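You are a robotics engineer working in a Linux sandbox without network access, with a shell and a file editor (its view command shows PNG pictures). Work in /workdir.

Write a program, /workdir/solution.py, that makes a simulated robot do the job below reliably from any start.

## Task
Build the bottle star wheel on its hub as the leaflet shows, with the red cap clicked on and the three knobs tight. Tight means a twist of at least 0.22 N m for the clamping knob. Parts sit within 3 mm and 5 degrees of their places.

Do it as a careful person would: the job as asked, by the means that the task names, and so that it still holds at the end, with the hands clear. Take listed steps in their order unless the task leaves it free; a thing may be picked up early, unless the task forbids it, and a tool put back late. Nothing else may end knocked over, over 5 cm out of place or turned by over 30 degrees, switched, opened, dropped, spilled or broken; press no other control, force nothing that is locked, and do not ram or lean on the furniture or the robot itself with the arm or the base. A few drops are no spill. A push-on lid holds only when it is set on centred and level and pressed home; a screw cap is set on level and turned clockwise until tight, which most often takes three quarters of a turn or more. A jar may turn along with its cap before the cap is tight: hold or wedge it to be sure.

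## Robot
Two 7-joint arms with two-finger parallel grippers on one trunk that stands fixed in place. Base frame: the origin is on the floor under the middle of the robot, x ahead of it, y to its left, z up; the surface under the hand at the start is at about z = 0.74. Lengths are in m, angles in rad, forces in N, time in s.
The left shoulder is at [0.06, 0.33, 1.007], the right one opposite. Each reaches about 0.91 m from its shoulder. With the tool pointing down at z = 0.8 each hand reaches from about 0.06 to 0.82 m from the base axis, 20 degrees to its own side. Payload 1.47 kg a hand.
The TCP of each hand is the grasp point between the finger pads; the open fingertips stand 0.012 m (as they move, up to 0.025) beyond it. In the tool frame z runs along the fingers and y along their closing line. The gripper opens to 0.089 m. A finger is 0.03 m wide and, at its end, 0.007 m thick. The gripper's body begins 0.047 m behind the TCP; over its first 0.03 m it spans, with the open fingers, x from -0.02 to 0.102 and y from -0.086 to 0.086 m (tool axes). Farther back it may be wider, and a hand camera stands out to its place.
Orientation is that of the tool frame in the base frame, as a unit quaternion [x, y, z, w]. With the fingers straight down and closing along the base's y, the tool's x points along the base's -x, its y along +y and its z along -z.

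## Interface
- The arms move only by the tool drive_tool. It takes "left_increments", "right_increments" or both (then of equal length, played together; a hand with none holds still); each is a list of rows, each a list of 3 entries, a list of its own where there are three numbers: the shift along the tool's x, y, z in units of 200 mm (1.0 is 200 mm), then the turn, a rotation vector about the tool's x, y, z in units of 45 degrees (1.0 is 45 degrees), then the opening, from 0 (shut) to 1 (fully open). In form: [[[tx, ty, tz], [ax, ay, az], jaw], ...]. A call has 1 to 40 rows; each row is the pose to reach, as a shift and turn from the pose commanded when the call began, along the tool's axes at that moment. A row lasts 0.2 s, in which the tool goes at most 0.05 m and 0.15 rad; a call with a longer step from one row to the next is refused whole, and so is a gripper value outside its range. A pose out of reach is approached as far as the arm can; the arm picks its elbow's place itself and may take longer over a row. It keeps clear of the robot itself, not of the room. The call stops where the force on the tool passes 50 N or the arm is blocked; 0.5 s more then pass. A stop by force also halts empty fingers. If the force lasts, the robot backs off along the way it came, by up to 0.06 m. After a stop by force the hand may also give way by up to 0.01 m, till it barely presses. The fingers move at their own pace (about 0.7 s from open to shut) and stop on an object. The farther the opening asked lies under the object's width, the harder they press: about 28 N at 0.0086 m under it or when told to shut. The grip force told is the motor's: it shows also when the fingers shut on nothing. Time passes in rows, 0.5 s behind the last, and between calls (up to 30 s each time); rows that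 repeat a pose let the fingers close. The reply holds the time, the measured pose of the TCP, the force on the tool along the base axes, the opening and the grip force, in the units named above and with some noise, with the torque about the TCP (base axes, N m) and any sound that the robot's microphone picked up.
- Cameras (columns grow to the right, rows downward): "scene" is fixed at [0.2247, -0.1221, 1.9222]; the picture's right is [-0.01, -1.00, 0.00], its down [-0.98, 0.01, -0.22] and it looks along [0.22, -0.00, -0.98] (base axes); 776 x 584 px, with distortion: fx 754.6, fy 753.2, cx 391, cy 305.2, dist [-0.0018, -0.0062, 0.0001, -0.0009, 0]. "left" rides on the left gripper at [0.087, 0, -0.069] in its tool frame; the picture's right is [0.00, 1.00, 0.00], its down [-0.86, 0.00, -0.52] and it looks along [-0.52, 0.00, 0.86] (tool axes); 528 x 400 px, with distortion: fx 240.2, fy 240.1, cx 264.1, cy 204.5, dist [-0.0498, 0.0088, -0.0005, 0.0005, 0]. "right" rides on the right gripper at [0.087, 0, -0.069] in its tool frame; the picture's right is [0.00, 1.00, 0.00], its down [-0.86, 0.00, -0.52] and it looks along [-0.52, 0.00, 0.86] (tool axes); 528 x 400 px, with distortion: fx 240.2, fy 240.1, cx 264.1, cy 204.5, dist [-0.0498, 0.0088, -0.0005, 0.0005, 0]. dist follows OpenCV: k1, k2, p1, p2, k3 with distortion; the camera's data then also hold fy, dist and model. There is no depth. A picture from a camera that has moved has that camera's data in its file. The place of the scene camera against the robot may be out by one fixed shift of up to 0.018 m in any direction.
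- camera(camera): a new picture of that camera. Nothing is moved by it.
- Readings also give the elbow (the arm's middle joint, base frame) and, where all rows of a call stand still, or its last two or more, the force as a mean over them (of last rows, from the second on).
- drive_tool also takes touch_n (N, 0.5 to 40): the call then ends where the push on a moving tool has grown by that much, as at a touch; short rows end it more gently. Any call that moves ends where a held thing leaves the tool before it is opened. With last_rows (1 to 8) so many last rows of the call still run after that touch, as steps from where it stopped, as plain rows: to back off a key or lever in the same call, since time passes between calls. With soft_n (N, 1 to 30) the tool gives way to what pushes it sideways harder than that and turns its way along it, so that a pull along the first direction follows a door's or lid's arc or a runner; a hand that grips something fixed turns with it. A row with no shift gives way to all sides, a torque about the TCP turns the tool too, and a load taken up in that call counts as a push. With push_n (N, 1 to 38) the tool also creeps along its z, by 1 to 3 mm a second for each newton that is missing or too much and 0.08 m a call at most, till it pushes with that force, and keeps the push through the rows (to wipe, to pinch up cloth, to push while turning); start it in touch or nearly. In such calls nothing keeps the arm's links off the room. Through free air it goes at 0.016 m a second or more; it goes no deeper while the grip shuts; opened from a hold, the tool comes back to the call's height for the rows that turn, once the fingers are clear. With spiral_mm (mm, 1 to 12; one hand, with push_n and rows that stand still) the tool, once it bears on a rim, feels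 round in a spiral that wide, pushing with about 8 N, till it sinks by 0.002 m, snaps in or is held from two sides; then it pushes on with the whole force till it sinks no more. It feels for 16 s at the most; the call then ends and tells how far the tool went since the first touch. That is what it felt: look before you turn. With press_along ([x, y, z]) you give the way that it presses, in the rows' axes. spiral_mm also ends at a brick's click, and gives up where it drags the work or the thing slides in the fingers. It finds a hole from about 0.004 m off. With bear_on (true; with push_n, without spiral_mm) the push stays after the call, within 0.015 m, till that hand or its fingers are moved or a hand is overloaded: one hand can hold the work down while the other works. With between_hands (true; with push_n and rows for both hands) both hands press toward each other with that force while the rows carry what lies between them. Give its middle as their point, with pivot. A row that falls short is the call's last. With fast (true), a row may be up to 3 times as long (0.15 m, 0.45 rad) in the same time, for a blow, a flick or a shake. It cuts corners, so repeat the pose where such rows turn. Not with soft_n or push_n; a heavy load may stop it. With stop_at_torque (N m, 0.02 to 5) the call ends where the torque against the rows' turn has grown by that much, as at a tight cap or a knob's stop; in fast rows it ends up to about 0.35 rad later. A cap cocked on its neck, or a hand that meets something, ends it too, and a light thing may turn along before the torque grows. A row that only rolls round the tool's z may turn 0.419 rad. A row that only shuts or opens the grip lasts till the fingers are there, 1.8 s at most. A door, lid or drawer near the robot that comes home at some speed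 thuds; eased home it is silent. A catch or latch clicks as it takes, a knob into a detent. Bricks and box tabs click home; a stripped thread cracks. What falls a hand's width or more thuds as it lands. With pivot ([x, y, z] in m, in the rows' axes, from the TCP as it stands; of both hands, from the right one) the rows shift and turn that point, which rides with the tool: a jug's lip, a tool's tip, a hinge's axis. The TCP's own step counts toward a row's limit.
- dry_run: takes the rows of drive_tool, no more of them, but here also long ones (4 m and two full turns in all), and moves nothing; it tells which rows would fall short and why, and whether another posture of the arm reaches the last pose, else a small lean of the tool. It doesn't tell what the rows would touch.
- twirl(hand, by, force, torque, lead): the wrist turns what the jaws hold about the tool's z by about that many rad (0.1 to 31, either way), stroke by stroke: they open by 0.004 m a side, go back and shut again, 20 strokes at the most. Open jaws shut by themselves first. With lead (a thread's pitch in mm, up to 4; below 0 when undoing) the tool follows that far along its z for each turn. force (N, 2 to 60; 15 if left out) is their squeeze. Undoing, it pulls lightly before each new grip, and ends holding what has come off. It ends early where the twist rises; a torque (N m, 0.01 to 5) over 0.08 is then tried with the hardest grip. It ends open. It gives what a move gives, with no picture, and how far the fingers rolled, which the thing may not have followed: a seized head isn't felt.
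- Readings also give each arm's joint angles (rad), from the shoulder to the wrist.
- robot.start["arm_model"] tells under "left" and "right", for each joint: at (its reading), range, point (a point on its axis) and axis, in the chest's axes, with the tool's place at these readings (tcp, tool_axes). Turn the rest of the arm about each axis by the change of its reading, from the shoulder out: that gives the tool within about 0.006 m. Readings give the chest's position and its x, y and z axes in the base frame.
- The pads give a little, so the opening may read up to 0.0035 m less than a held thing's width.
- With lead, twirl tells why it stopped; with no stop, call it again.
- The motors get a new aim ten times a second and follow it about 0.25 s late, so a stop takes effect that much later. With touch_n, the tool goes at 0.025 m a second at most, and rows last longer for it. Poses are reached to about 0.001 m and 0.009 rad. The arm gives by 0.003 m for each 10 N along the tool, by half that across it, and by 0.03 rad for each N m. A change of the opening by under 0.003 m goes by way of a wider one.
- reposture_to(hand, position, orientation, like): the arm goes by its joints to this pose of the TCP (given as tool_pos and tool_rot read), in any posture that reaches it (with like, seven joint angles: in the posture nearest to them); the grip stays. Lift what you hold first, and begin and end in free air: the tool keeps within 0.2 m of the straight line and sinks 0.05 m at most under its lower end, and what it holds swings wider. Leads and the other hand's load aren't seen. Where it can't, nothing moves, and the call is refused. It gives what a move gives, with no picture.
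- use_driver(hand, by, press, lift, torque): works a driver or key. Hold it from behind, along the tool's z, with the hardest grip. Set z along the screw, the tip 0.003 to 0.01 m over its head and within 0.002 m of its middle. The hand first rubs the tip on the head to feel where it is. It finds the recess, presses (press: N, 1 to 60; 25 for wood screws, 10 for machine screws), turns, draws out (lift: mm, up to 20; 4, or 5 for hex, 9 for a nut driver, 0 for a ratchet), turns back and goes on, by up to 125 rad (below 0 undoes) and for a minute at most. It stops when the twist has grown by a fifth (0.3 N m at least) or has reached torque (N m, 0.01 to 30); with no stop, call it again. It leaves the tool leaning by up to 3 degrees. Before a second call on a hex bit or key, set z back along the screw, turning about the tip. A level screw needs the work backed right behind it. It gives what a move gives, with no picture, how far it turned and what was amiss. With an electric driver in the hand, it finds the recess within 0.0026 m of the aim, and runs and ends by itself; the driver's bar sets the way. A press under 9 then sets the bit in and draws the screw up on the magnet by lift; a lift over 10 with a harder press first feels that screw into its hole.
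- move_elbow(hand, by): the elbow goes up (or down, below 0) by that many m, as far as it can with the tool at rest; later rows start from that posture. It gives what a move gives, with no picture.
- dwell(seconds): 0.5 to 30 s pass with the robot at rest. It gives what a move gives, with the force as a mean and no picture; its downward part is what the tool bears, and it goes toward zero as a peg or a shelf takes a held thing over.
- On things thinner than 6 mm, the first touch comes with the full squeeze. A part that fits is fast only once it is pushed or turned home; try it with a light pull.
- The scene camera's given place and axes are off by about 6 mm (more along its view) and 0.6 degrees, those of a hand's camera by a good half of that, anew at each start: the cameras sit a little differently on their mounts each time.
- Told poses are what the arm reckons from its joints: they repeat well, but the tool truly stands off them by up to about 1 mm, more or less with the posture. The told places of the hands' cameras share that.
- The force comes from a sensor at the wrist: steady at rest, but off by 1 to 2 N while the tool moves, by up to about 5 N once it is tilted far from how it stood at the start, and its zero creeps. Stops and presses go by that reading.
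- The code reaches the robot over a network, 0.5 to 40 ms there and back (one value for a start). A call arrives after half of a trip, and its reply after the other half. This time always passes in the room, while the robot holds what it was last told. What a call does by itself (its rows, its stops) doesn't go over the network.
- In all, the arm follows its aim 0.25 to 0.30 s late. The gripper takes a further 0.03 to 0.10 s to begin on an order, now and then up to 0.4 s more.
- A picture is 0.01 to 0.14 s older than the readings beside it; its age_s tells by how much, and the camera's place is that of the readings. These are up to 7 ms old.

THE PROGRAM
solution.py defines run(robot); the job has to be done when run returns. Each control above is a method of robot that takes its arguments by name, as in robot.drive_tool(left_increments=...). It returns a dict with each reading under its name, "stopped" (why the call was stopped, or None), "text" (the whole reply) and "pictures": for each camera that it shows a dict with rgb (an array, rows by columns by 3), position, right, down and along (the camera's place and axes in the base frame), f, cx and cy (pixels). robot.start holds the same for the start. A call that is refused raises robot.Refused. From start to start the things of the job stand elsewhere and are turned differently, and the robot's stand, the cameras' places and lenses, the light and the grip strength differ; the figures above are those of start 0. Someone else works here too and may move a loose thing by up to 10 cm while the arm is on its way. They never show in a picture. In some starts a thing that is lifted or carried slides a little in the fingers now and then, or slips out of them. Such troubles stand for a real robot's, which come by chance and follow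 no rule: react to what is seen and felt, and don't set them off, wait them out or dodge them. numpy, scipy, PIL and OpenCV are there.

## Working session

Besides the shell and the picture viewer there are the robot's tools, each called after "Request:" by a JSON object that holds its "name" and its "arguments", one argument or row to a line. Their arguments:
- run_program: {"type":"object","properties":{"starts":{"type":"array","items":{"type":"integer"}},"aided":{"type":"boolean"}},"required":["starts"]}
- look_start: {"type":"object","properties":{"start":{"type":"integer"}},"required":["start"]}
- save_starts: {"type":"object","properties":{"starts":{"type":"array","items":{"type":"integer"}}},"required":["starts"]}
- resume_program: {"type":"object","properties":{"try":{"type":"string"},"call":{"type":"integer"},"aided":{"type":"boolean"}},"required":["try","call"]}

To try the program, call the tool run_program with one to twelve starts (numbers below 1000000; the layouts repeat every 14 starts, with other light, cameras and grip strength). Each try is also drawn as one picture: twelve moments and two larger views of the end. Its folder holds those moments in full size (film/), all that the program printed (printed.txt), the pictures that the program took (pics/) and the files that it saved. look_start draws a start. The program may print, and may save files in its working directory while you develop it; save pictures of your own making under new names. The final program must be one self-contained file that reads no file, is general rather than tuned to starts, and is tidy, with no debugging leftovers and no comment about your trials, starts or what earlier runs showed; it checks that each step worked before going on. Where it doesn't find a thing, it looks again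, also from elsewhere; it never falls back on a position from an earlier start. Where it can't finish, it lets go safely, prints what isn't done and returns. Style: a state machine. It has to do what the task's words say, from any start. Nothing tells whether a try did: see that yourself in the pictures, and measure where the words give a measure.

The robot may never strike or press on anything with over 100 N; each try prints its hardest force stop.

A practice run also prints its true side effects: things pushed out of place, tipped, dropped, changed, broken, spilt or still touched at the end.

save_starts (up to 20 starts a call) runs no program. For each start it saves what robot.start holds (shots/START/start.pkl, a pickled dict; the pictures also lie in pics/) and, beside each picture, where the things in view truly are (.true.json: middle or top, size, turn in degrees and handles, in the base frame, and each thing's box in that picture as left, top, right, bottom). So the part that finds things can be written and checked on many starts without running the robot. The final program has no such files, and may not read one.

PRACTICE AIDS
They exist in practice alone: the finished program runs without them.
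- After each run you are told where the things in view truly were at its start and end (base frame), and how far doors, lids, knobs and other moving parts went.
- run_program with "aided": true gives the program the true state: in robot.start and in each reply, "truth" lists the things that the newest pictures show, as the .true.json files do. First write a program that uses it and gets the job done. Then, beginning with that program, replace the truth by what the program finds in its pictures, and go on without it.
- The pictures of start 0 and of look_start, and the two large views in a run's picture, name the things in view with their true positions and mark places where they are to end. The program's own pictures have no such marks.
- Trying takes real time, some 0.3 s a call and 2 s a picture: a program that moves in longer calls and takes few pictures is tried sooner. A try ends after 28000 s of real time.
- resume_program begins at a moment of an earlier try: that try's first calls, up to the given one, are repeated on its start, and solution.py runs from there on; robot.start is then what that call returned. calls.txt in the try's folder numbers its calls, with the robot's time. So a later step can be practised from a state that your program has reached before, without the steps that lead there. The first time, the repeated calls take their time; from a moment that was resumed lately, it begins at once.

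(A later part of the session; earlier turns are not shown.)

```bash
cd /workdir && cat dev/x_drop2.py; for s in 14 15 22; do echo "== $s"; tail -32 runs/047_start$s/log.txt | cut -c1-190; done
```

```text
# each kind of small part is once let fall beside its seat
def run(robot):
    b = Builder(robot); rng = np.random.default_rng(int(abs(robot.start["right_tool_pos"][0]) * 1e6 + abs(robot.start["left_tool_pos"][1]) * 1e4))
    todo = {SPACER: 2, WASHER: 2, KNOB: 1, CAP: 1, PAD: 1}; insert = Builder.insert
    def dropping(self):
        shape = self.load.shape
        if todo.get(shape) and (shape is not PAD or len(self.bench.fitted) == 10):
            todo[shape] -= 1; a = rng.uniform(0, 6.3)
            self.arm.slide(shifted(self.arm.aim, np.r_[np.cos(a), np.sin(a), 0] * rng.uniform(0.006, 0.022)), 0.01, rest=1)
            self.arm.set_jaws(self.plan.width + 0.012); self.arm.drive([self.arm.aim] * 3); self.arm.set_jaws(0)
            DEV.feel("DROP " + shape.name, self.arm); print("DROP", shape.name)
        return insert(self)
    dropping.__name__ = "insert"; Builder.insert = dropping
    plan = Planner.next_move
    def noted(self, seats):
        move = plan(self, seats)
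        if self.gap < JAW_GAP: DEV.note("TIGHT"); print("TIGHT", move.thing.shape.name)
        return move
    Planner.next_move = noted
    b.run(b.survey)
== 14
1080 1780 small knob [ 516.7 -354.9 781. 23.8 137.2] 0.603
1080 1780 examine knob [ 522.9 -324.5 747.1 67.7 72.1] 0.534
1086 1792 recheck knob [ 516.7 -354.5 781.2 23.6 137. ] [0. 0.43 0.18] 0.603 0.603
1086 1792 small knob [ 522.1 -324.5 747.1 93. 68.7] 0.469
1086 1792 KNOWN hub [ 530.3 -149.5 740. -0. 0. ] 0.617
1086 1792 KNOWN star plate [ 530.3 -149.5 775. -60. 0. ] 0.832
1086 1792 KNOWN spacer [ 509.3 -113.1 787. -0. 0. ] 0.724
1086 1792 KNOWN spacer [ 509.3 -185.8 787. -60. 0. ] 0.667
1086 1792 KNOWN spacer [ 572.3 -149.5 787. -120. 0. ] 0.501
1086 1792 KNOWN star plate [ 530.3 -149.5 817. 60. 0. ] 0.817
1086 1792 KNOWN pad [ 590.8 -114.6 775. 30. 0. ] 0.688
1086 1792 KNOWN pad [530.3 -79.6 775. 90. 0. ] 0.725
1086 1792 KNOWN pad [ 469.8 -114.5 775. 150. 0. ] 0.715
1086 1792 KNOWN pad [ 469.7 -184.4 775. -150. 0. ] 0.668
1086 1792 KNOWN pad [ 530.2 -219.4 775. -90. 0. ] 0.78
1086 1792 KNOWN pad [ 590.8 -184.5 775. -30. 0. ] 0.728
1086 1792 KNOWN clamp disc [ 530.3 -149.5 829. 60. 0. ] 0.642
1086 1792 KNOWN red cap [ 530.3 -149.5 850. -60. 0. ] 0.675
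1086 1792 KNOWN washer [ 509.3 -185.8 835. -0. 0. ] 0.768
1086 1792 KNOWN washer [ 509.3 -113.1 835. -0. 0. ] 0.892
1086 1792 KNOWN rail [ 330.2 -165.1 739.9 -0. 0. ] 0.765
1086 1792 KNOWN tray [365.1 219.7 739.9 180. 0. ] 0.654
1086 1792 KNOWN riser [575.2 120.5 740. -0.3 0. ] 0.837
1086 1792 KNOWN riser [ 575.1 -420.1 740. 0.6 0. ] 0.788
1086 1792 KNOWN washer [ 559.2 -140.9 834.6 -5.4 0. ] 0.782
1086 1792 KNOWN knob [639.1 -47.1 738.8 2.1 0. ] 0.605
1086 1792 KNOWN knob [ 516.7 -354.5 781.2 23.6 137. ] 0.603
1086 1792 KNOWN knob [ 522.1 -324.5 747.1 93. 68.7] 0.469
1086 1792 == choose
1086 1792 TROUBLE there is no way to fit a washer 
1086 1792 == recover
1086 1792 == finish
== 15
840 1413 == choose
840 1413 PLAN right washer [ 567.2 -223.3 835.8 1.4 0. ] -> [ 570.5 -249.8 839.5 -59.9 0. ] seat w 21.6 droop 0 tool [ 569.1 -221.3 866.3 45. 160. ] tilt 20
840 1413 == approach
844 1420   seen [ -0.21 0.58 0.79 -14.6 1.99 -28.85] 0.814 [0.81]
844 1420 == grip
848 1427   gripped [ 570.01 -220.82 865.09] F [ 0.6 -0.2 4.6] Tq [-0.1 0.08 0. ] op 0.0 21.8 None
848 1427 TROUBLE the fingers did not close on the washer as they should 
848 1427 == recover
848 1427 == look_again
857 1443 recheck washer [ 525. -200.8 835.7 -1.5 0. ] [ 0.43 -0.13 -0.4 ] 0.811 0.818
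857 1443 small washer [ 562.4 -217.4 835.6 -1.9 0. ] 0.869
857 1443 == choose
857 1443 PLAN right washer [ 562.4 -217.4 835.6 -1.9 0. ] -> [ 507.6 -286.3 839.5 -119.9 0. ] seat w 21.6 droop 0 tool [ 565.1 -217.4 866.2 0. 160. ] tilt 20
857 1443 == approach
861 1449   seen [ -0.3 0.16 -0.29 7.34 13.4 -11.82] 0.833 [0.83]
861 1449 == grip
865 1455   gripped [ 565.01 -217.72 866.49] F [ 0.1 0.6 -0.2] Tq [-0.08 0. -0.02] op 0.0 23.1 None
865 1455 TROUBLE the fingers did not close on the washer as they should 
865 1455 == recover
865 1455 == look_again
874 1471 recheck washer [ 525. -201. 835.6 -4.3 0. ] [-0.04 -0.22 -0.08] 0.818 0.835
874 1471 small washer [ 562.4 -217.6 835.7 -2.6 0. ] 0.886
874 1471 == choose
874 1471 PLAN right washer [ 562.4 -217.6 835.7 -2.6 0. ] -> [ 570.5 -249.8 839.5 0.1 0. ] seat w 21.6 droop 0 tool [ 565.1 -217.6 866.2 0. 160. ] tilt 20
874 1471 == approach
878 1479   seen [ -0.25 0.52 0.16 5.4 13.81 -36.12] 0.832 [0.83]
878 1479 == grip
882 1485   gripped [ 565.31 -217.42 866.19] F [ 0.3 0.4 -0.2] Tq [-0.05 0.05 -0.02] op 0.0 22.8 None
882 1485 TROUBLE the fingers did not close on the washer as they should 
882 1485 == recover
882 1485 == finish
886 1491 reposture right [ 0.11 0.02 0.12 1.98 -0.01 1.14 0.26] [-1.18 0. -0. 1.77 0. 1.37 -1.71]
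== 22
1183 1937 small knob [ 470.2 -127.5 739.9 58.2 0. ] 0.55
1183 1937 small knob [497.8 112.5 740.2 35.3 0. ] 0.614
1183 1937 small knob [ 333.3 -177.2 739.3 6.1 0. ] 0.579
1183 1937 == examine
1183 1937 KNOWN hub [580.5 -49.2 740. -0. 0. ] 0.525
1183 1937 KNOWN star plate [580.5 -49.2 775. 60. 0. ] 0.739
1183 1937 KNOWN spacer [622.5 -49.2 787. 60. 0. ] 0.751
1183 1937 KNOWN spacer [559.5 -12.9 787. 150. 0. ] 0.546
1183 1937 KNOWN spacer [559.5 -85.6 787. 150. 0. ] 0.693
1183 1937 KNOWN star plate [580.5 -49.2 817. 180. 0. ] 0.844
1183 1937 KNOWN pad [641. -14.3 775. 30. 0. ] 0.597
1183 1937 KNOWN pad [580.5 20.7 775. 90. 0. ] 0.7
1183 1937 KNOWN pad [520. -14.3 775. 150. 0. ] 0.684
1183 1937 KNOWN pad [ 520. -84.2 775. -150. 0. ] 0.686
1183 1937 KNOWN pad [ 580.5 -119.1 775. -90. 0. ] 0.696
1183 1937 KNOWN pad [641. -84.2 775. -30. 0. ] 0.769
1183 1937 KNOWN clamp disc [580.5 -49.2 829. -0. 0. ] 0.753
1183 1937 KNOWN red cap [580.5 -49.2 850. 120. 0. ] 0.664
1183 1937 KNOWN washer [559.5 -85.6 835. 90. 0. ] 0.74
1183 1937 KNOWN washer [622.5 -49.2 835. -0. 0. ] 0.844
1183 1937 KNOWN rail [380.6 -64.3 740. 0. 0. ] 0.73
1183 1937 KNOWN tray [415.3 319.9 739.9 180. 0. ] 0.712
1183 1937 KNOWN riser [ 625.8 -319.1 739.9 -0.3 0. ] 0.795
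1183 1937 KNOWN riser [625.3 220.7 740. -0.9 0. ] 0.874
1183 1937 KNOWN washer [627.3 -70.2 835.1 -7.7 0. ] 0.753
1183 1937 KNOWN knob [ 470.2 -127.5 739.9 58.2 0. ] 0.55
1183 1937 KNOWN knob [497.8 112.5 740.2 35.3 0. ] 0.614
1183 1937 KNOWN knob [ 333.3 -177.2 739.3 6.1 0. ] 0.579
1183 1937 == choose
1183 1937 TROUBLE there is no way to fit a washer 
1183 1937 == recover
1183 1937 == finish
```

```bash
cd /workdir && cat dev/src/10_shapes.py | sed -n 1,210p
```

```text
# ---------------------------------------------------------------- shapes

def circle(radius, centre=(0, 0), sides=32):
    angles = np.arange(sides) * 2 * np.pi / sides
    return np.c_[np.cos(angles), np.sin(angles)] * radius + centre


def oblong(x0, x1, y0, y1):
    return np.array([(x0, y0), (x1, y0), (x1, y1), (x0, y1)], float)


def spun(points, angle):
    return np.asarray(points, float) @ about("z", angle)[:2, :2].T


class Prism:
    """An outline with holes, drawn counter-clockwise in mm and raised from z0 to z1."""

    def __init__(self, z0, z1, outline, holes=()):
        self.z0, self.z1 = z0 * MM, z1 * MM
        self.loops = [np.asarray(outline) * MM] + [np.asarray(h)[::-1] * MM for h in holes]
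        low, high = self.loops[0].min(0), self.loops[0].max(0)
        self.centre = (low + high) / 2
        self.radius = np.linalg.norm(self.loops[0] - self.centre, axis=1).max()
        self.cell = max(0.2 * MM, (high - low).max() / 600)
        self.corner = low - 3 * MM
        size = np.ceil((high + 3 * MM - self.corner) / self.cell).astype(int)
        inside = np.zeros(size[::-1], np.uint8)
        cv2.fillPoly(inside, [np.round((l - self.corner) / self.cell * 16).astype(np.int32)
                              for l in self.loops], 1, shift=4)
        self.field = self.cell * (ndimage.distance_transform_edt(1 - inside)
                                  - ndimage.distance_transform_edt(inside) + inside)

    def flat_distance(self, xy):
        """Signed distance from the outline, below zero inside the material."""
        cells = (xy - self.corner) / self.cell
        held = np.clip(cells, 0, np.array(self.field.shape[::-1]) - 1)
        index = np.rint(held).astype(int)
        return (self.field[index[..., 1], index[..., 0]]
                + np.linalg.norm(cells - held, axis=-1) * self.cell)

    def distance(self, points):
        flat = self.flat_distance(points[..., :2])
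        high = np.maximum(self.z0 - points[..., 2], points[..., 2] - self.z1)
        return (np.hypot(np.maximum(flat, 0), np.maximum(high, 0))
                + np.minimum(np.maximum(flat, high), 0))

    def hides(self, points, eye):
        """Which of the points this prism hides from the eye."""
        ray = eye - points
        with np.errstate(divide="ignore", invalid="ignore"):
            ends = (np.array([self.z0 + 0.2 * MM, self.z1 - 0.2 * MM]) - points[:, 2:]) / ray[:, 2:]
            length = np.maximum(np.linalg.norm(ray[:, :2], axis=1), 1e-9)
            nearest = ((self.centre - points[:, :2]) * ray[:, :2]).sum(1) / length ** 2
            miss = np.linalg.norm(points[:, :2] + nearest[:, None] * ray[:, :2] - self.centre, axis=1)
            half = np.sqrt(self.radius ** 2 - miss ** 2) / length
            enter = np.maximum(np.maximum(ends.min(1), nearest - half), 0)
            leave = np.minimum(np.minimum(ends.max(1), nearest + half), 1)
        hidden = enter < leave
        if hidden.any():
            along = np.linspace(enter[hidden], leave[hidden], 12, axis=1)[..., None]
            path = points[hidden, None, :2] + along * ray[hidden, None, :2]
            hidden[hidden] = self.flat_distance(path).min(1) < -0.3 * MM - self.cell / 2
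        return hidden

    def walls(self, spacing):
        """Points along the outlines, with the direction and the outward normal there."""
        points, tangents = [], []
        for loop in self.loops:
            sides = np.roll(loop, -1, 0) - loop
            run = np.r_[0, np.cumsum(np.linalg.norm(sides, axis=1))]
            count = max(8, int(run[-1] / spacing))
            at = (np.arange(count) + 0.5) * run[-1] / count
            side = np.searchsorted(run, at) - 1
            tangents.append(unit(sides)[side])
            points.append(loop[side] + tangents[-1] * (at - run[side])[:, None])
        tangents = np.vstack(tangents)
        return np.vstack(points), tangents, np.c_[tangents[:, 1], -tangents[:, 0]]

    def edges(self, spacing):
        """Rows of: point, direction, the normals of the two faces, and whether it is a crease."""
        points, tangents, normals = self.walls(spacing)
        one = np.ones(len(points))
        rows = [np.c_[points, z * one, tangents, 0 * one, 0 * points, facing * one, normals, 0 * one, one]
                for z, facing in ((self.z0, -1), (self.z1, 1))]
        count = int((self.z1 - self.z0) / spacing)
        heights = self.z0 + (np.arange(count) + 0.5) * (self.z1 - self.z0) / max(count, 1)
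        for loop in self.loops:
            after = unit(np.roll(loop, -1, 0) - loop)[:, ::-1] * [1, -1]
            before = np.roll(after, 1, 0)
            crease = (after * before).sum(1) < 0.75
            one = np.ones(len(loop))
            rows += [np.c_[loop, z * one, 0 * loop, one, before, 0 * one, after, 0 * one, crease]
                     for z in heights]
        return np.vstack(rows)

    def skin(self, spacing):
        rim = self.walls(spacing)[0]
        heights = np.linspace(self.z0, self.z1, int((self.z1 - self.z0) / spacing) + 2)
        low, high = self.loops[0].min(0), self.loops[0].max(0)
        grid = np.mgrid[low[0]:high[0]:spacing, low[1]:high[1]:spacing].reshape(2, -1).T
        face = grid[self.flat_distance(grid) < 0]
        return np.vstack([np.c_[rim, np.full(len(rim), z)] for z in heights]
                         + [np.c_[face, np.full(len(face), z)] for z in (self.z0, self.z1)])


class Shape:
    """A rigid thing made of prisms; fold is its symmetry about z, 0 for a round thing."""

    def __init__(self, name, prisms, spacing, fold, colour=None):
        self.name, self.prisms, self.fold, self.colour = name, prisms, fold, colour
        edges = []
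        for prism in prisms:
            rows = prism.edges(spacing * MM)
            beside = rows[:, :3] + 0.4 * MM * (rows[:, 6:9] + rows[:, 9:12])
            flush = rows[:, :3] + 0.5 * MM * (rows[:, 6:9] - rows[:, 9:12])
            buried = np.zeros(len(rows), bool)
            for other in (p for p in prisms if p is not prism):
                step = other.distance(rows[:, :3] + 0.5 * MM * (rows[:, 6:9] + 2 * rows[:, 9:12]))
                buried |= (other.distance(flush) < 0) & (other.distance(beside) > 0) & (step < 1.2 * MM)
                buried |= other.distance(rows[:, :3] + 0.5 * MM * (rows[:, 9:12] - rows[:, 6:9])) < 0
            edges.append(rows[~buried])
        self.edges = np.vstack(edges)
        self.dense = np.vstack([p.skin(0.7 * MM) for p in prisms])
        self.skin = np.vstack([p.skin(2.5 * spacing * MM) for p in prisms])
        self.height = max(p.z1 for p in prisms)
        self.middle = np.array([0, 0, self.height / 2])
        self.radius = np.linalg.norm(self.dense[:, :2], axis=1).max()
        self.reach = np.linalg.norm(self.dense - self.middle, axis=1).max()

    def distance(self, points):
        return np.min([p.distance(points) for p in self.prisms], axis=0)

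    def hides(self, points, eye):
        hidden = np.zeros(len(points), bool)
        for prism in self.prisms:
            hidden[~hidden] = prism.hides(points[~hidden], eye)
        return hidden

    def resting(self, axes, spot, floor):
        """The pose with these axes that has its middle over the spot and touches the floor."""
        position = np.r_[spot[:2], 0] - axes @ self.middle
        position[2] = floor - (self.skin @ axes[2]).min() + self.prisms[0].z0 * max(axes[2, 2], 0)
        return frame(position, axes)

    def turned_over(self, pose):
        return pose @ frame(2 * self.middle) @ about("x", np.pi)


def plate_outline():
    angles = np.linspace(0.39, 1.205, 10)
    pocket = np.c_[117.76 - 45.23 * np.cos(angles), 45.23 * np.sin(angles)]
    half = np.vstack([[(58.9, 8.27), (65.7, 8.27), (65.7, 4.12), (72, 4.12), (72, 14.2)], pocket])
    sector = np.vstack([(half * [1, -1])[::-1], half, spun([(109.9, 0)], 30 * DEG)])
    return np.vstack([spun(sector, (30 + 60 * k) * DEG) for k in range(6)])


def knob_outline():
    angles = np.arange(48) * 2 * np.pi / 48
    return circle(1, sides=48) * (15.1 + 1.3 * np.cos(6 * angles))[:, None]


STUDS = circle(42, sides=3)
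STUD_HOLES = [circle(3.9, centre, 16) for centre in circle(42, sides=6)]
PAD_HALF = np.array([(9.8, 12.7), (2.3, 12.7), (2.3, 3.6), (-4.6, 3.6), (-4.6, 7.9), (-10.5, 7.9)])

PEGS = [(0, y) for y in (251, 201, 151, 98, 45, -8, -68, -131, -194)]
PEG_SHOULDER = 0.018     # where a washer rests on its peg
POCKETS = [(x, y) for x in (-30, 30) for y in (-55, 0, 55)]

HUB = Shape("hub", [Prism(0, 9, oblong(-74.2, 74.2, -74.2, 74.2)), Prism(23, 34.5, circle(67.5, sides=64)),
                    Prism(34.5, 109.2, circle(11.8)), Prism(109.2, 118.5, circle(7.4))]
            + [Prism(34.5, 110, circle(3.7, centre, 16)) for centre in STUDS]
            + [Prism(9, 13, circle(5, centre, 12)) for centre in oblong(-62, 62, -62, 62)], 2.5, 1)
RAIL = Shape("rail", [Prism(0, 7.5, oblong(-24.7, 24.7, -269.5, 269.5))]
             + [Prism(7.5, 17, circle(2.4, centre, 12)) for centre in PEGS], 3, 1, "wood")
TRAY = Shape("tray", [Prism(0, 4, oblong(-55, 55, -80, 80))]
             + [Prism(4, 18, oblong(-19, 19, -16.3, 16.3) + centre, [oblong(-15, 15, -12.3, 12.3) + centre])
                for centre in POCKETS], 3, 2, "wood")
RISER = Shape("riser", [Prism(0, 17, circle(54.6, sides=48))], 3, 0, "wood")
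PLATE = Shape("star plate", [Prism(0.8, 12, plate_outline(), [circle(12.2)] + STUD_HOLES)], 2.5, 6, "orange")
SPACER = Shape("spacer", [Prism(0.5, 29.5, circle(9.8), [circle(4.3, sides=16)])], 1.2, 0)
PAD = Shape("pad", [Prism(2, 54, np.vstack([PAD_HALF, (PAD_HALF * [1, -1])[::-1]])),
                    Prism(54, 70, oblong(2.3, 9.8, -12.7, 12.7))], 1.5, 1, "green")
DISC = Shape("clamp disc", [Prism(0.3, 5.3, circle(67.6, sides=64), [circle(12.5)] + STUD_HOLES),
                            Prism(5.3, 19, circle(19.4), [circle(12.5)])], 2.5, 6, "blue")
CAP = Shape("red cap", [Prism(0.4, 11, circle(14.6), [circle(7.7)]), Prism(11, 15.6, circle(14.6))], 1.5, 0, "red")
WASHER = Shape("washer", [Prism(0, 2.6, circle(10.6), [circle(4.8, sides=16)])], 1.2, 0, "brass")
KNOB = Shape("knob", [Prism(0.3, 27.1, circle(7.7, sides=24), [circle(4.3, sides=16)]),
                      Prism(27.1, 40, knob_outline())], 1.2, 6)


class Thing:
    """A shape at a pose; a loose thing is a part that is not on the hub yet."""

    def __init__(self, shape, pose, loose=False, merit=1.0):
        if shape in (PLATE, SPACER, WASHER) and pose[2, 2] < -0.2:
            pose = shape.turned_over(pose)
        self.shape, self.pose, self.loose, self.merit = shape, pose, loose, merit
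        self.moves = 0

    @property
    def middle(self):
        return apply(self.pose, self.shape.middle)

    @property
    def skin(self):
        return apply(self.pose, self.shape.skin)
```

```bash
cd /workdir && cat dev/src/30_arm.py; cat dev/src/45_bench.py
```

```text
# ---------------------------------------------------------------- the arms

FULL_OPEN = 0.0889
LIMIT_MARGIN = 0.08                                   # rad that each joint keeps off its ends
SPARE = np.array([0.1, 0.1, 0.1, 0, 0.1, 0.1, 0.25])  # what a plan keeps in hand besides, as the posture drifts
HAND_BALLS = np.array([(0, 0, 0, 0.025), (0, 0, -0.247, 0.05), (0.089, 0, -0.08, 0), (0, 0.06, -0.08, 0), (0, -0.06, -0.08, 0)])
OWN_BASE, OTHER_BASE = 0.105, 0.17                    # how far these balls keep off the axes of the arms' bases


class Arm:
    """One arm: its kinematics, its latest readings and its moves."""

    def __init__(self, rig, hand):
        self.rig, self.hand = rig, hand
        start = rig.robot.start
        model = start["arm_model"][hand]
        chest = frame(start["chest position"], np.array(start["chest axes"]).T)
        self.zero = np.array(model["at"])
        self.limits = np.array(model["range"]) + [LIMIT_MARGIN, -LIMIT_MARGIN]
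        self.limits[[3, 5], 0] = 0.42, 0.2     # the elbow and the wrist stay bent
        self.limits[4] = -1.9, 1.9
        self.pivots = apply(chest, model["point"])
        self.axes = unit(model["axis"]) @ chest[:3, :3].T
        axes = Rotation.from_matrix(np.array(model["tool_axes"]).T).as_matrix()
        self.tool_at_zero = chest @ frame(model["tcp"], axes)
        self.shoulder = self.pivots[0]
        self.side = 1 if hand == "left" else -1
        self.jaw = 1.0
        self.offset = np.zeros(3)     # from where the arm reckons its tool to be to where it is
        self.aim = self.pose

    def reading(self, name):
        return np.array(self.rig.readings[f"{self.hand}_{name}"])

    @property
    def pose(self):
        return frame(self.reading("tool_pos") + self.offset, Rotation.from_quat(self.reading("tool_rot")).as_matrix())

    @property
    def joints(self):
        return self.reading("joint angles")

    @property
    def opening(self):
        return float(self.reading("opening"))

    def forward(self, joints):
        """The tool's pose, and a point on and the direction of each joint's axis."""
        turn, shift, pivots, axes = np.eye(3), np.zeros(3), [], []
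        for pivot, axis, angle in zip(self.pivots, self.axes, joints - self.zero):
            pivots.append(turn @ pivot + shift)
            axes.append(turn @ axis)
            turn = turn @ turned(axis * angle)
            shift = pivots[-1] - turn @ pivot
        return frame(shift, turn) @ self.tool_at_zero, np.array(pivots), np.array(axes)

    def _step(self, joints, goal, pull=0.0):
        """One damped least-squares step toward the goal; pull raises the elbow."""
        pose, pivots, axes = self.forward(joints)
        jacobian = np.vstack([np.cross(axes, pose[:3, 3] - pivots).T, 0.3 * axes.T])
        error = twist_to(pose, goal) * [1, 1, 1, 0.3, 0.3, 0.3]
        wish = np.zeros(7)
        wish[2] = -pull * joints[2]
        solved = np.linalg.solve(jacobian @ jacobian.T + 1e-4 * np.eye(6), error - jacobian @ wish)
        step = wish + jacobian.T @ solved
        return joints + step / max(1, np.abs(step).max() / 0.5), np.linalg.norm(error)

    def _excess(self, joints, pose, spare):
        """How far a posture goes beyond the joints' limits, or the hand into the room round a base."""
        balls = apply(pose, HAND_BALLS[:, :3])[:, :2]
        gaps = [np.linalg.norm(balls - arm.shoulder[:2], axis=1) - HAND_BALLS[:, 3] - (OWN_BASE if arm is self else OTHER_BASE)
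                for arm in self.rig.arms]
        return np.maximum(np.r_[self.limits[:, 0] + spare - joints, joints + spare - self.limits[:, 1], -5 * np.min(gaps)], 0)

    def posture(self, goal):
        """Joint angles that reach the goal with the elbow up, or None."""
        wrist = goal[:3, 3] - 0.247 * goal[:3, 2] - self.shoulder
        if np.linalg.norm(wrist) > 0.72:
            return None
        joints = np.array([np.arctan2(wrist[1], wrist[0]) * self.axes[0, 2], 0.2, 0, 1.8, 0, 1.4, 0])
        pose, _, axes = self.forward(joints)
        level = turned(np.cross(goal[:3, 2], pose[:3, 2])) @ goal[:3, 0]
        joints[6] = np.arctan2(np.cross(pose[:3, 0], level) @ axes[6], pose[:3, 0] @ level)
        for count in range(40):
            joints, error = self._step(joints, goal, 0.7 if count < 20 else 0)
            if error < 2e-4 and (abs(joints[2]) < 0.1 or count >= 20):
                joints[6] = wrapped(joints[6])
                return None if self._excess(joints, goal, SPARE).any() else joints
        return None

    def follow(self, joints, path, spare=SPARE):
        """The joint angles along a path of poses, or None if the arm cannot keep to it."""
        trail, allowed = [], self._excess(joints, self.forward(joints)[0], spare)
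        allowed += 0.05 * (allowed > 0)
        for goal in path:
            before = joints
            for _ in range(3):
                joints, error = self._step(joints, goal)
            if error > 0.003 or np.abs(joints - before).max() > 0.6 or (self._excess(joints, goal, spare) > allowed).any():
                return None
            trail.append(joints)
        return trail

    def eased(self, pose, straight=True):
        """The nearest pose in the middle of the arm's reach; if straight, with the fingers straight down."""
        out = pose[:2, 3] - self.shoulder[:2]
        spot = self.shoulder[:2] + unit(out) * np.clip(np.linalg.norm(out), 0.33, 0.48)
        swing = unit(np.cross(UP, pose[:3, 2])) * (np.pi - lean(pose)) * straight
        return frame((*spot, pose[2, 3]), turned(swing) @ pose[:3, :3])

    def _play(self, poses, **options):
        steps = [inverse(self.aim) @ pose for pose in poses]
        rows = [[(s[:3, 3] / 0.2).tolist(), (turn_of(s[:3, :3]) / (45 * DEG)).tolist(), self.jaw] for s in steps]
        return self.rig.call("drive_tool", **{f"{self.hand}_increments": rows}, **options)

    def drive(self, path, jaw=None, **options):
        """Runs through the poses; gives the reason if the robot stopped or fell short on the way."""
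        if jaw is not None:
            self.jaw = float(np.clip(jaw / FULL_OPEN, 0, 1))
        for first in range(0, len(path), 40):
            chunk = path[first:first + 40]
            stopped = self._play(chunk, **options)
            miss = twist_to(chunk[-1], self.pose)
            size = np.linalg.norm(miss[:3]) + 0.1 * np.linalg.norm(miss[3:])
            self.aim = self.pose if stopped or size > 0.005 else nudged(chunk[-1], 0.25 * miss)
            if size > 0.005 and not stopped: DEV.note("   MISS", miss * 1e3, self.joints, self.rig.readings["text"][:200].replace("\n", "|"))  #dev
            if stopped or size > 0.015:
                return stopped or "it fell short"
        return None

    def push(self, newtons, rows, **options):
        """Pushes along the tool with this force, and then eases off."""
        self._play([self.aim] * rows, push_n=newtons, **options)
        DEV.feel("   pushed", self, self.rig.readings["stopped"])  #dev
        self._play([self.aim] * 3, push_n=1)
        self.aim = self.pose

    def slide(self, goal, step=0.02, turn=0.1, rest=0, **options):
        return self.drive(line(self.aim, goal, step, turn) + [goal] * rest, **options)

    def settle(self, goal, within=0.3 * MM):
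        """The joints move in small steps, so aim again until the tool stands where it should."""
        for _ in range(5):
            self.slide(goal, 0.01, 0.05, rest=1)
            miss = twist_to(self.pose, goal)
            if np.linalg.norm(miss[:2]) < within and np.linalg.norm(miss[3:]) < 0.007:
                break
            self.aim = nudged(self.aim, -0.3 * miss)

    def set_jaws(self, opening):
        self.drive([self.aim], jaw=opening)

    def look(self):
        return self.rig.look(self)


def line(start, goal, step, turn, spins=0):
    """Poses on the straight way to the goal, with so many extra full turns about the vertical."""
    change = Rotation.from_matrix(goal[:3, :3] @ start[:3, :3].T).as_quat()
    yaw = wrapped(2 * np.arctan2(change[2], change[3]))
    swing = turn_of(turned(-yaw * UP) @ goal[:3, :3] @ start[:3, :3].T)
    yaw += 2 * np.pi * spins
    shift = goal[:3, 3] - start[:3, 3]
    count = int(np.ceil(max(np.linalg.norm(shift) / step, np.hypot(yaw, np.linalg.norm(swing)) / turn, 1)))
    return [frame(start[:3, 3] + share * shift, turned(share * yaw * UP) @ turned(share * swing) @ start[:3, :3])
            for share in np.arange(1, count + 1) / count]


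class Rig:
    """The robot: its calls, its latest readings, its arms and their cameras."""

    def __init__(self, robot):
        self.robot = robot
        self.readings = robot.start
        self.mounts = {hand: CAMERA for hand in HANDS}
        self.arms = [Arm(self, hand) for hand in HANDS]
        self.heard = ""

    @property
    def snapped(self):
        """Whether the cap was heard to snap on, and not to pop off since."""
        return self.heard.rfind("snap") > self.heard.rfind("pop")

    def call(self, control, **arguments):
        try:
            self.readings = getattr(self.robot, control)(**arguments)
        except self.robot.Refused as refusal:
            raise Trouble(f"{control} was refused: {refusal}") from None
        self.heard += str(self.readings.get("heard", ""))
        DEV.called(self, control)  #dev
        return self.readings["stopped"]

    def look(self, arm):
        reply = self.robot.camera(camera=arm.hand)
        self.heard += str(reply.get("heard", ""))
        DEV.called(self, "camera", arm)  #dev
        return View(reply["pictures"][arm.hand], arm.hand, arm.opening, self.mounts, arm.offset)


# ---------------------------------------------------------------- knowing the table and getting about

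LARGE = [PLATE, PLATE, DISC, HUB, RAIL, TRAY, RISER, RISER]
SMALL = [CAP] + [PAD] * 6 + [SPACER, WASHER, KNOB] * 3
PARTS = [PLATE, PLATE, DISC] + SMALL
ELBOW_DRIFT = 0.8     # rad that the upper arm may roll before the arm takes up a new posture


def looking_at(point, distance, yaw, tilt):
    """The tool's pose at which its camera has the point in the middle of the picture."""
    pose = tool_down((0, 0, 0), yaw * DEG, tilt * DEG)
    return shifted(pose, point - apply(pose @ CAMERA, (0, 0, distance)))


class Bench:
    """What is known of the things on the table, and the moves that go round them or look at them."""

    def __init__(self, robot):
        self.rig = Rig(robot)
        self.arms = self.rig.arms[::-1]       # the arm at work comes first
        self.things, self.fitted, self.unsure, self.letdowns = [], [], [], []
        self.wall = np.zeros(centres(Finder.CELL).shape[:2], bool)
        self.top = ~self.wall
        self.ready = False

    @property
    def hub(self):
        return next((thing for thing in self.things if thing.shape is HUB), None)

    def others(self, *left_out):
        return [thing for thing in self.things if thing not in left_out]

    def missing(self, shapes):
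        shapes = list(shapes)
        for thing in self.things:
            if thing.shape in shapes:
                shapes.remove(thing.shape)
        return shapes

    def room(self, load=None):
        return Room(self.others(load), self.wall)

    def planner(self, setbacks):
        return Planner(self.arms, self.things, self.wall, self.top, setbacks)

    def seats(self):
        """The free seats of the first step of the leaflet that is not complete."""
        for seats in leaflet(self.hub.pose):
            free = [seat for seat in seats if not any(seat.bears(thing) for thing in self.fitted)]
            if free:
                return free
        return []

    def count_as_fitted(self, thing, seat):
        turn = heading(thing.pose) - heading(seat.pose)
        thing.pose = seat.pose @ about("z", turn - wrapped(turn, 2 * np.pi / len(seat.turns())))
        thing.loose = False
        self.fitted.append(thing)

    def finder(self, views, *guesses):
        """A finder that also tries whether a part has fallen into its seat."""
        return Finder(views, self.things, [*guesses, *(Thing(seat.shape, seat.pose) for seat in self.seats())], self.letdowns)

    # -- moving

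    def use(self, arm):
        self.arms.sort(key=lambda other: other is not arm)
        self.park(self.arms[1])

    def park(self, arm):
        rest = tool_down((0.26, 0.82 * arm.side, 1.08), 150 * DEG * arm.side)
        if np.linalg.norm(twist_to(arm.pose, rest)[:3]) > 0.02:
            self.travel(arm, rest)

    def travel(self, arm, goal, points=None, load=None, floor=TRAVEL_FLOOR, then=(), pace=1.0):
        """Goes to the goal over everything, in a posture from which the arm can then go on."""
        room = self.room(load)
        points = hand_points(arm.opening, arm.jaw * FULL_OPEN) if points is None else points

        def route(start, joints, spare=0, twist=np.pi):
            path, joints = room.route(arm, start, joints, goal, points, floor, pace, spare)
            return path if path and abs(joints[2]) < twist and arm.follow(joints, then, spare) is not None else None

        if abs(arm.joints[2]) > ELBOW_DRIFT / 2 and abs(arm.joints[1]) > 0.3:
            self.rig.call("move_elbow", hand=arm.hand, by=0.3)
        path = route(arm.aim, arm.joints, 0, np.pi if load else ELBOW_DRIFT)
        if path is None and floor > 0:
            free = arm.eased(arm.aim)
            free[2, 3] = room.height(free, points, 0.2)
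            arm.drive(room.route(arm, arm.aim, arm.joints, free, points, floor, pace, 0)[0] or [shifted(arm.aim, UP * 0.025)])
            self.reposture(arm, goal, route)
            path = route(arm.aim, arm.joints)
        stopped = arm.drive(path + [goal]) if path else "there is no way there"
        if stopped:
            DEV.note("NOT ARRIVED", stopped, goal, arm.pose, arm.joints)  #dev
            _pickle.dump(dict(aim=arm.aim, joints=arm.joints, goal=goal, points=points, floor=floor, then=list(then), pace=pace, hand=arm.hand), open("noway_%04d.pkl" % DEV.calls, "wb"))  #dev
            raise Trouble(f"the {arm.hand} arm did not arrive: {stopped}")

    def reposture(self, arm, goal, route):
        """Takes up a posture in free air from which there is a route to the goal."""
        home = tool_down((0.36, 0.3 * arm.side, 0), 120 * DEG * arm.side)
        for stage in (arm.eased(goal, False), arm.eased(goal), arm.eased(arm.aim), home):
            stage[2, 3] = 1.06
            joints = arm.posture(stage)
            if joints is not None and route(stage, joints, SPARE / 3):
                DEV.note("reposture", arm.hand, arm.joints, joints)  #dev
                with suppress(Trouble):
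                    self.rig.call("reposture_to", hand=arm.hand, position=(stage[:3, 3] - arm.offset).tolist(),
                                  orientation=Rotation.from_matrix(stage[:3, :3]).as_quat().tolist(), like=joints.tolist())
                    arm.aim = arm.pose
                    return

    # -- looking

    def sweep(self, turn):
        """Pictures from above the whole table, each half with its own hand."""
        views = []
        for arm in self.rig.arms:
            self.use(arm)
            arm.jaw = 1.0
            across = 0.02 + 0.135 * (np.arange(7) + turn % 2 / 2)
            for x, y in [(0.56, y) for y in across[::-1]] + [(0.34, y) for y in across]:
                poses = (looking_at(np.array([x, y * arm.side, 1.03]), 0, (yaw + 40 * (turn % 3)) * arm.side, 25)
                         for yaw in (90, 140, 190))
                for pose in islice((pose for pose in poses if arm.posture(pose) is not None), 1):
                    with suppress(Trouble):
                        self.travel(arm, pose, floor=0.14)
                        views.append(arm.look())
        return views

    def views_round(self, point, styles=((0.19, 10),) * 3, arms=None):
        """Close pictures of a point from several sides, one for each distance and tilt in styles."""
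        room, points = self.room(), hand_points(FULL_OPEN)

        def station(arm, yaw, distance, tilt):
            for turn, farther in product((0, 12, -12, 25, -25), (0, 0.04, 0.08)):
                pose = looking_at(point, distance + farther, yaw * arm.side, tilt + turn)
                if (tilt + turn < 50 and pose[2, 3] > TABLE_Z + 0.08 and room.lack(apply(pose, points), TRAVEL_MARGIN) < -0.02
                        and arm.posture(pose) is not None):
                    return pose
            return None

        sides = {arm: [yaw for yaw in range(-20, 290, 30) if station(arm, yaw, *styles[0]) is not None] for arm in arms or self.arms}
        arm = max(sides, key=lambda arm: min(len(sides[arm]), 7))
        self.use(arm)
        arm.jaw = 1.0
        yaws = np.percentile(sides[arm], np.linspace(10, 90, len(styles))) if sides[arm] else []
        poses = [pose for pose in (station(arm, yaw, *style) for yaw, style in zip(yaws, styles)) if pose is not None]
        if poses and abs(arm.posture(poses[-1])[6] - arm.joints[6]) < abs(arm.posture(poses[0])[6] - arm.joints[6]):
            poses.reverse()
        views = []
        for pose in poses:
            with suppress(Trouble):
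                self.travel(arm, pose)
                views.append(arm.look())
        return views

    def find_large(self, finder, shapes):
        for shape in self.missing(shapes):
            pose, score = finder.large(shape)
            DEV.note("large", shape.name, pose, score)  #dev
            if score > (0.38 if shape is RISER else 0.3):
                self.things.append(Thing(shape, pose, shape not in FIXTURES, score))
                finder.explain(self.things[-1])

    def find_small(self, finder, where=True):
        found = finder.gather(self.missing(SMALL), where & (cv2.dilate(np.uint8(self.top), round_brush(4)) > 0))
        DEV.things("small", found)  #dev
        self.things += found
        self.unsure += finder.unsure

    def survey(self, turn):
        """Finds all that is not on the hub anew; the first time, it also sets up the cameras and arms."""
        views = self.sweep(turn)
        if not self.ready:
            self.things = []
            finder = Finder(views, [])
            self.find_large(finder, LARGE)
            if self.hub is None or self.missing([PLATE]):
                raise Trouble("the hub and a star plate are not in sight")
            self.top, self.wall = finder.ground(self.hub.middle)
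            self.set_up_arms(views)
        guesses = [thing for thing in self.things if thing.loose]
        self.things, self.unsure = [self.hub, *self.fitted], []
        finder = self.finder(views, *guesses)
        self.find_large(finder, LARGE)
        self.top, self.wall = finder.ground(self.hub.middle)
        self.find_small(finder)

    def set_up_arms(self, views):
        """Finds how each camera sits, and corrects the arms so that both have the hub at one place."""
        hub, seen = self.hub, {}
        for arm in self.arms[:]:
            self.set_up_camera(arm, views)
            close = self.views_round(hub.middle, [(0.2, 10)] * 3, [arm])
            poses = [fit(HUB, hub.pose @ about("z", turn), close, self.others(hub), doubt(5, 0.3, 3), (10, 5, 3, 2))
                     for turn in np.arange(4) * np.pi / 2]
            seen[arm], score = max(poses, key=lambda entry: entry[1])
            DEV.note("hub seen", arm.hand, len(close), seen[arm], np.array([entry[1] for entry in poses]))  #dev
            if score < 0.3:
                raise Trouble(f"the {arm.hand} camera does not make out the hub")
        first, second = seen.values()
        middle = nudged(first, twist_to(first, second) / 2)
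        hub.pose = upright((*middle[:2, 3], TABLE_Z), heading(middle))
        for arm, pose in seen.items():
            shift = hub.pose[:3, 3] - pose[:3, 3]
            arm.offset, arm.aim = arm.offset + shift, shifted(arm.aim, shift)
            for view in (view for view in views if view.hand == arm.hand):
                view.tool = shifted(view.tool, shift)
        self.ready = True

    def set_up_camera(self, arm, views):
        plate = min((thing for thing in self.things if thing.shape is PLATE),
                    key=lambda thing: np.linalg.norm(thing.middle - arm.shoulder - (0.3, 0, 0)))
        close = self.views_round(plate.middle, [(0.2, 0), (0.19, 42), (0.26, -10), (0.17, 15), (0.2, 42), (0.2, 0)], [arm])
        fitted, score = fit(PLATE, plate.pose, close, reaches=(14, 9, 5))
        wide = best_views([view for view in views if view.hand == arm.hand], plate.middle, [], 3)
        unmoved = np.linalg.norm(twist_to(plate.pose, fitted)[:3]) < 0.008
        plate.pose, score = calibrate(PLATE, fitted, close + wide * bool(unmoved))
        DEV.note("calibrated", arm.hand, len(close), score, twist_to(CAMERA, self.rig.mounts[arm.hand]) * 1e3)  #dev
        if score < 0.45:
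            self.rig.mounts[arm.hand] = CAMERA
            raise Trouble(f"the {arm.hand} camera could not be set up")

    def inspect(self, point, *guesses, large=(PLATE, PLATE, DISC)):
        """Looks closely round a point: checks the loose things there and finds missing ones."""
        point = np.r_[point[:2], np.clip(point[2], TABLE_Z + 0.015, TABLE_Z + 0.1)]
        views = self.views_round(point, [(0.23 if self.missing(large) else 0.19, 10)] * 3)
        for thing in [thing for thing in self.things if thing.loose]:
            showing = best_views(views, thing.middle, self.others(thing), 3)
            if len(showing) > 1 and np.linalg.norm((thing.middle - point)[:2]) < 0.1 + thing.shape.radius:
                pose, score = refine(thing.shape, thing.pose, showing, self.others(thing))
                DEV.note("recheck", thing.shape.name, pose, twist_to(thing.pose, pose)[:3] * 1e3, thing.merit, score)  #dev
                if score > SURE:
                    thing.pose, thing.merit = pose, score
                elif score < 0.6 * thing.merit:
                    self.things.remove(thing)
        if views:
            finder = self.finder(views, *guesses)
            self.find_large(finder, large)
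            self.find_small(finder, np.linalg.norm(finder.grid - point[:2], axis=2) < 0.14)

    def find_again(self, thing):
        """Forgets a loose thing, and looks for it round where it was."""
        self.things.remove(thing)
        known = self.things[:]
        self.inspect(thing.middle, thing)
        for found in self.others(*known):
            found.moves = thing.moves

    def correction(self, views, load):
        """The small move from where the wheel is known to be to where these views have it."""
        top = [thing for thing in self.fitted if thing.shape in (PLATE, DISC)][-1:] or [self.hub]
        pose, score = fit(top[0].shape, top[0].pose, views, self.others(top[0], load) + [load], doubt(1, 0.4, 0.7), (5, 3, 2))
        change = twist_to(top[0].pose, pose)
        DEV.note("  wheel", change * 1e3, score)  #dev
        return pose @ inverse(top[0].pose) if score > 0.45 and np.linalg.norm(change[:3]) < 0.003 else np.eye(4)
```

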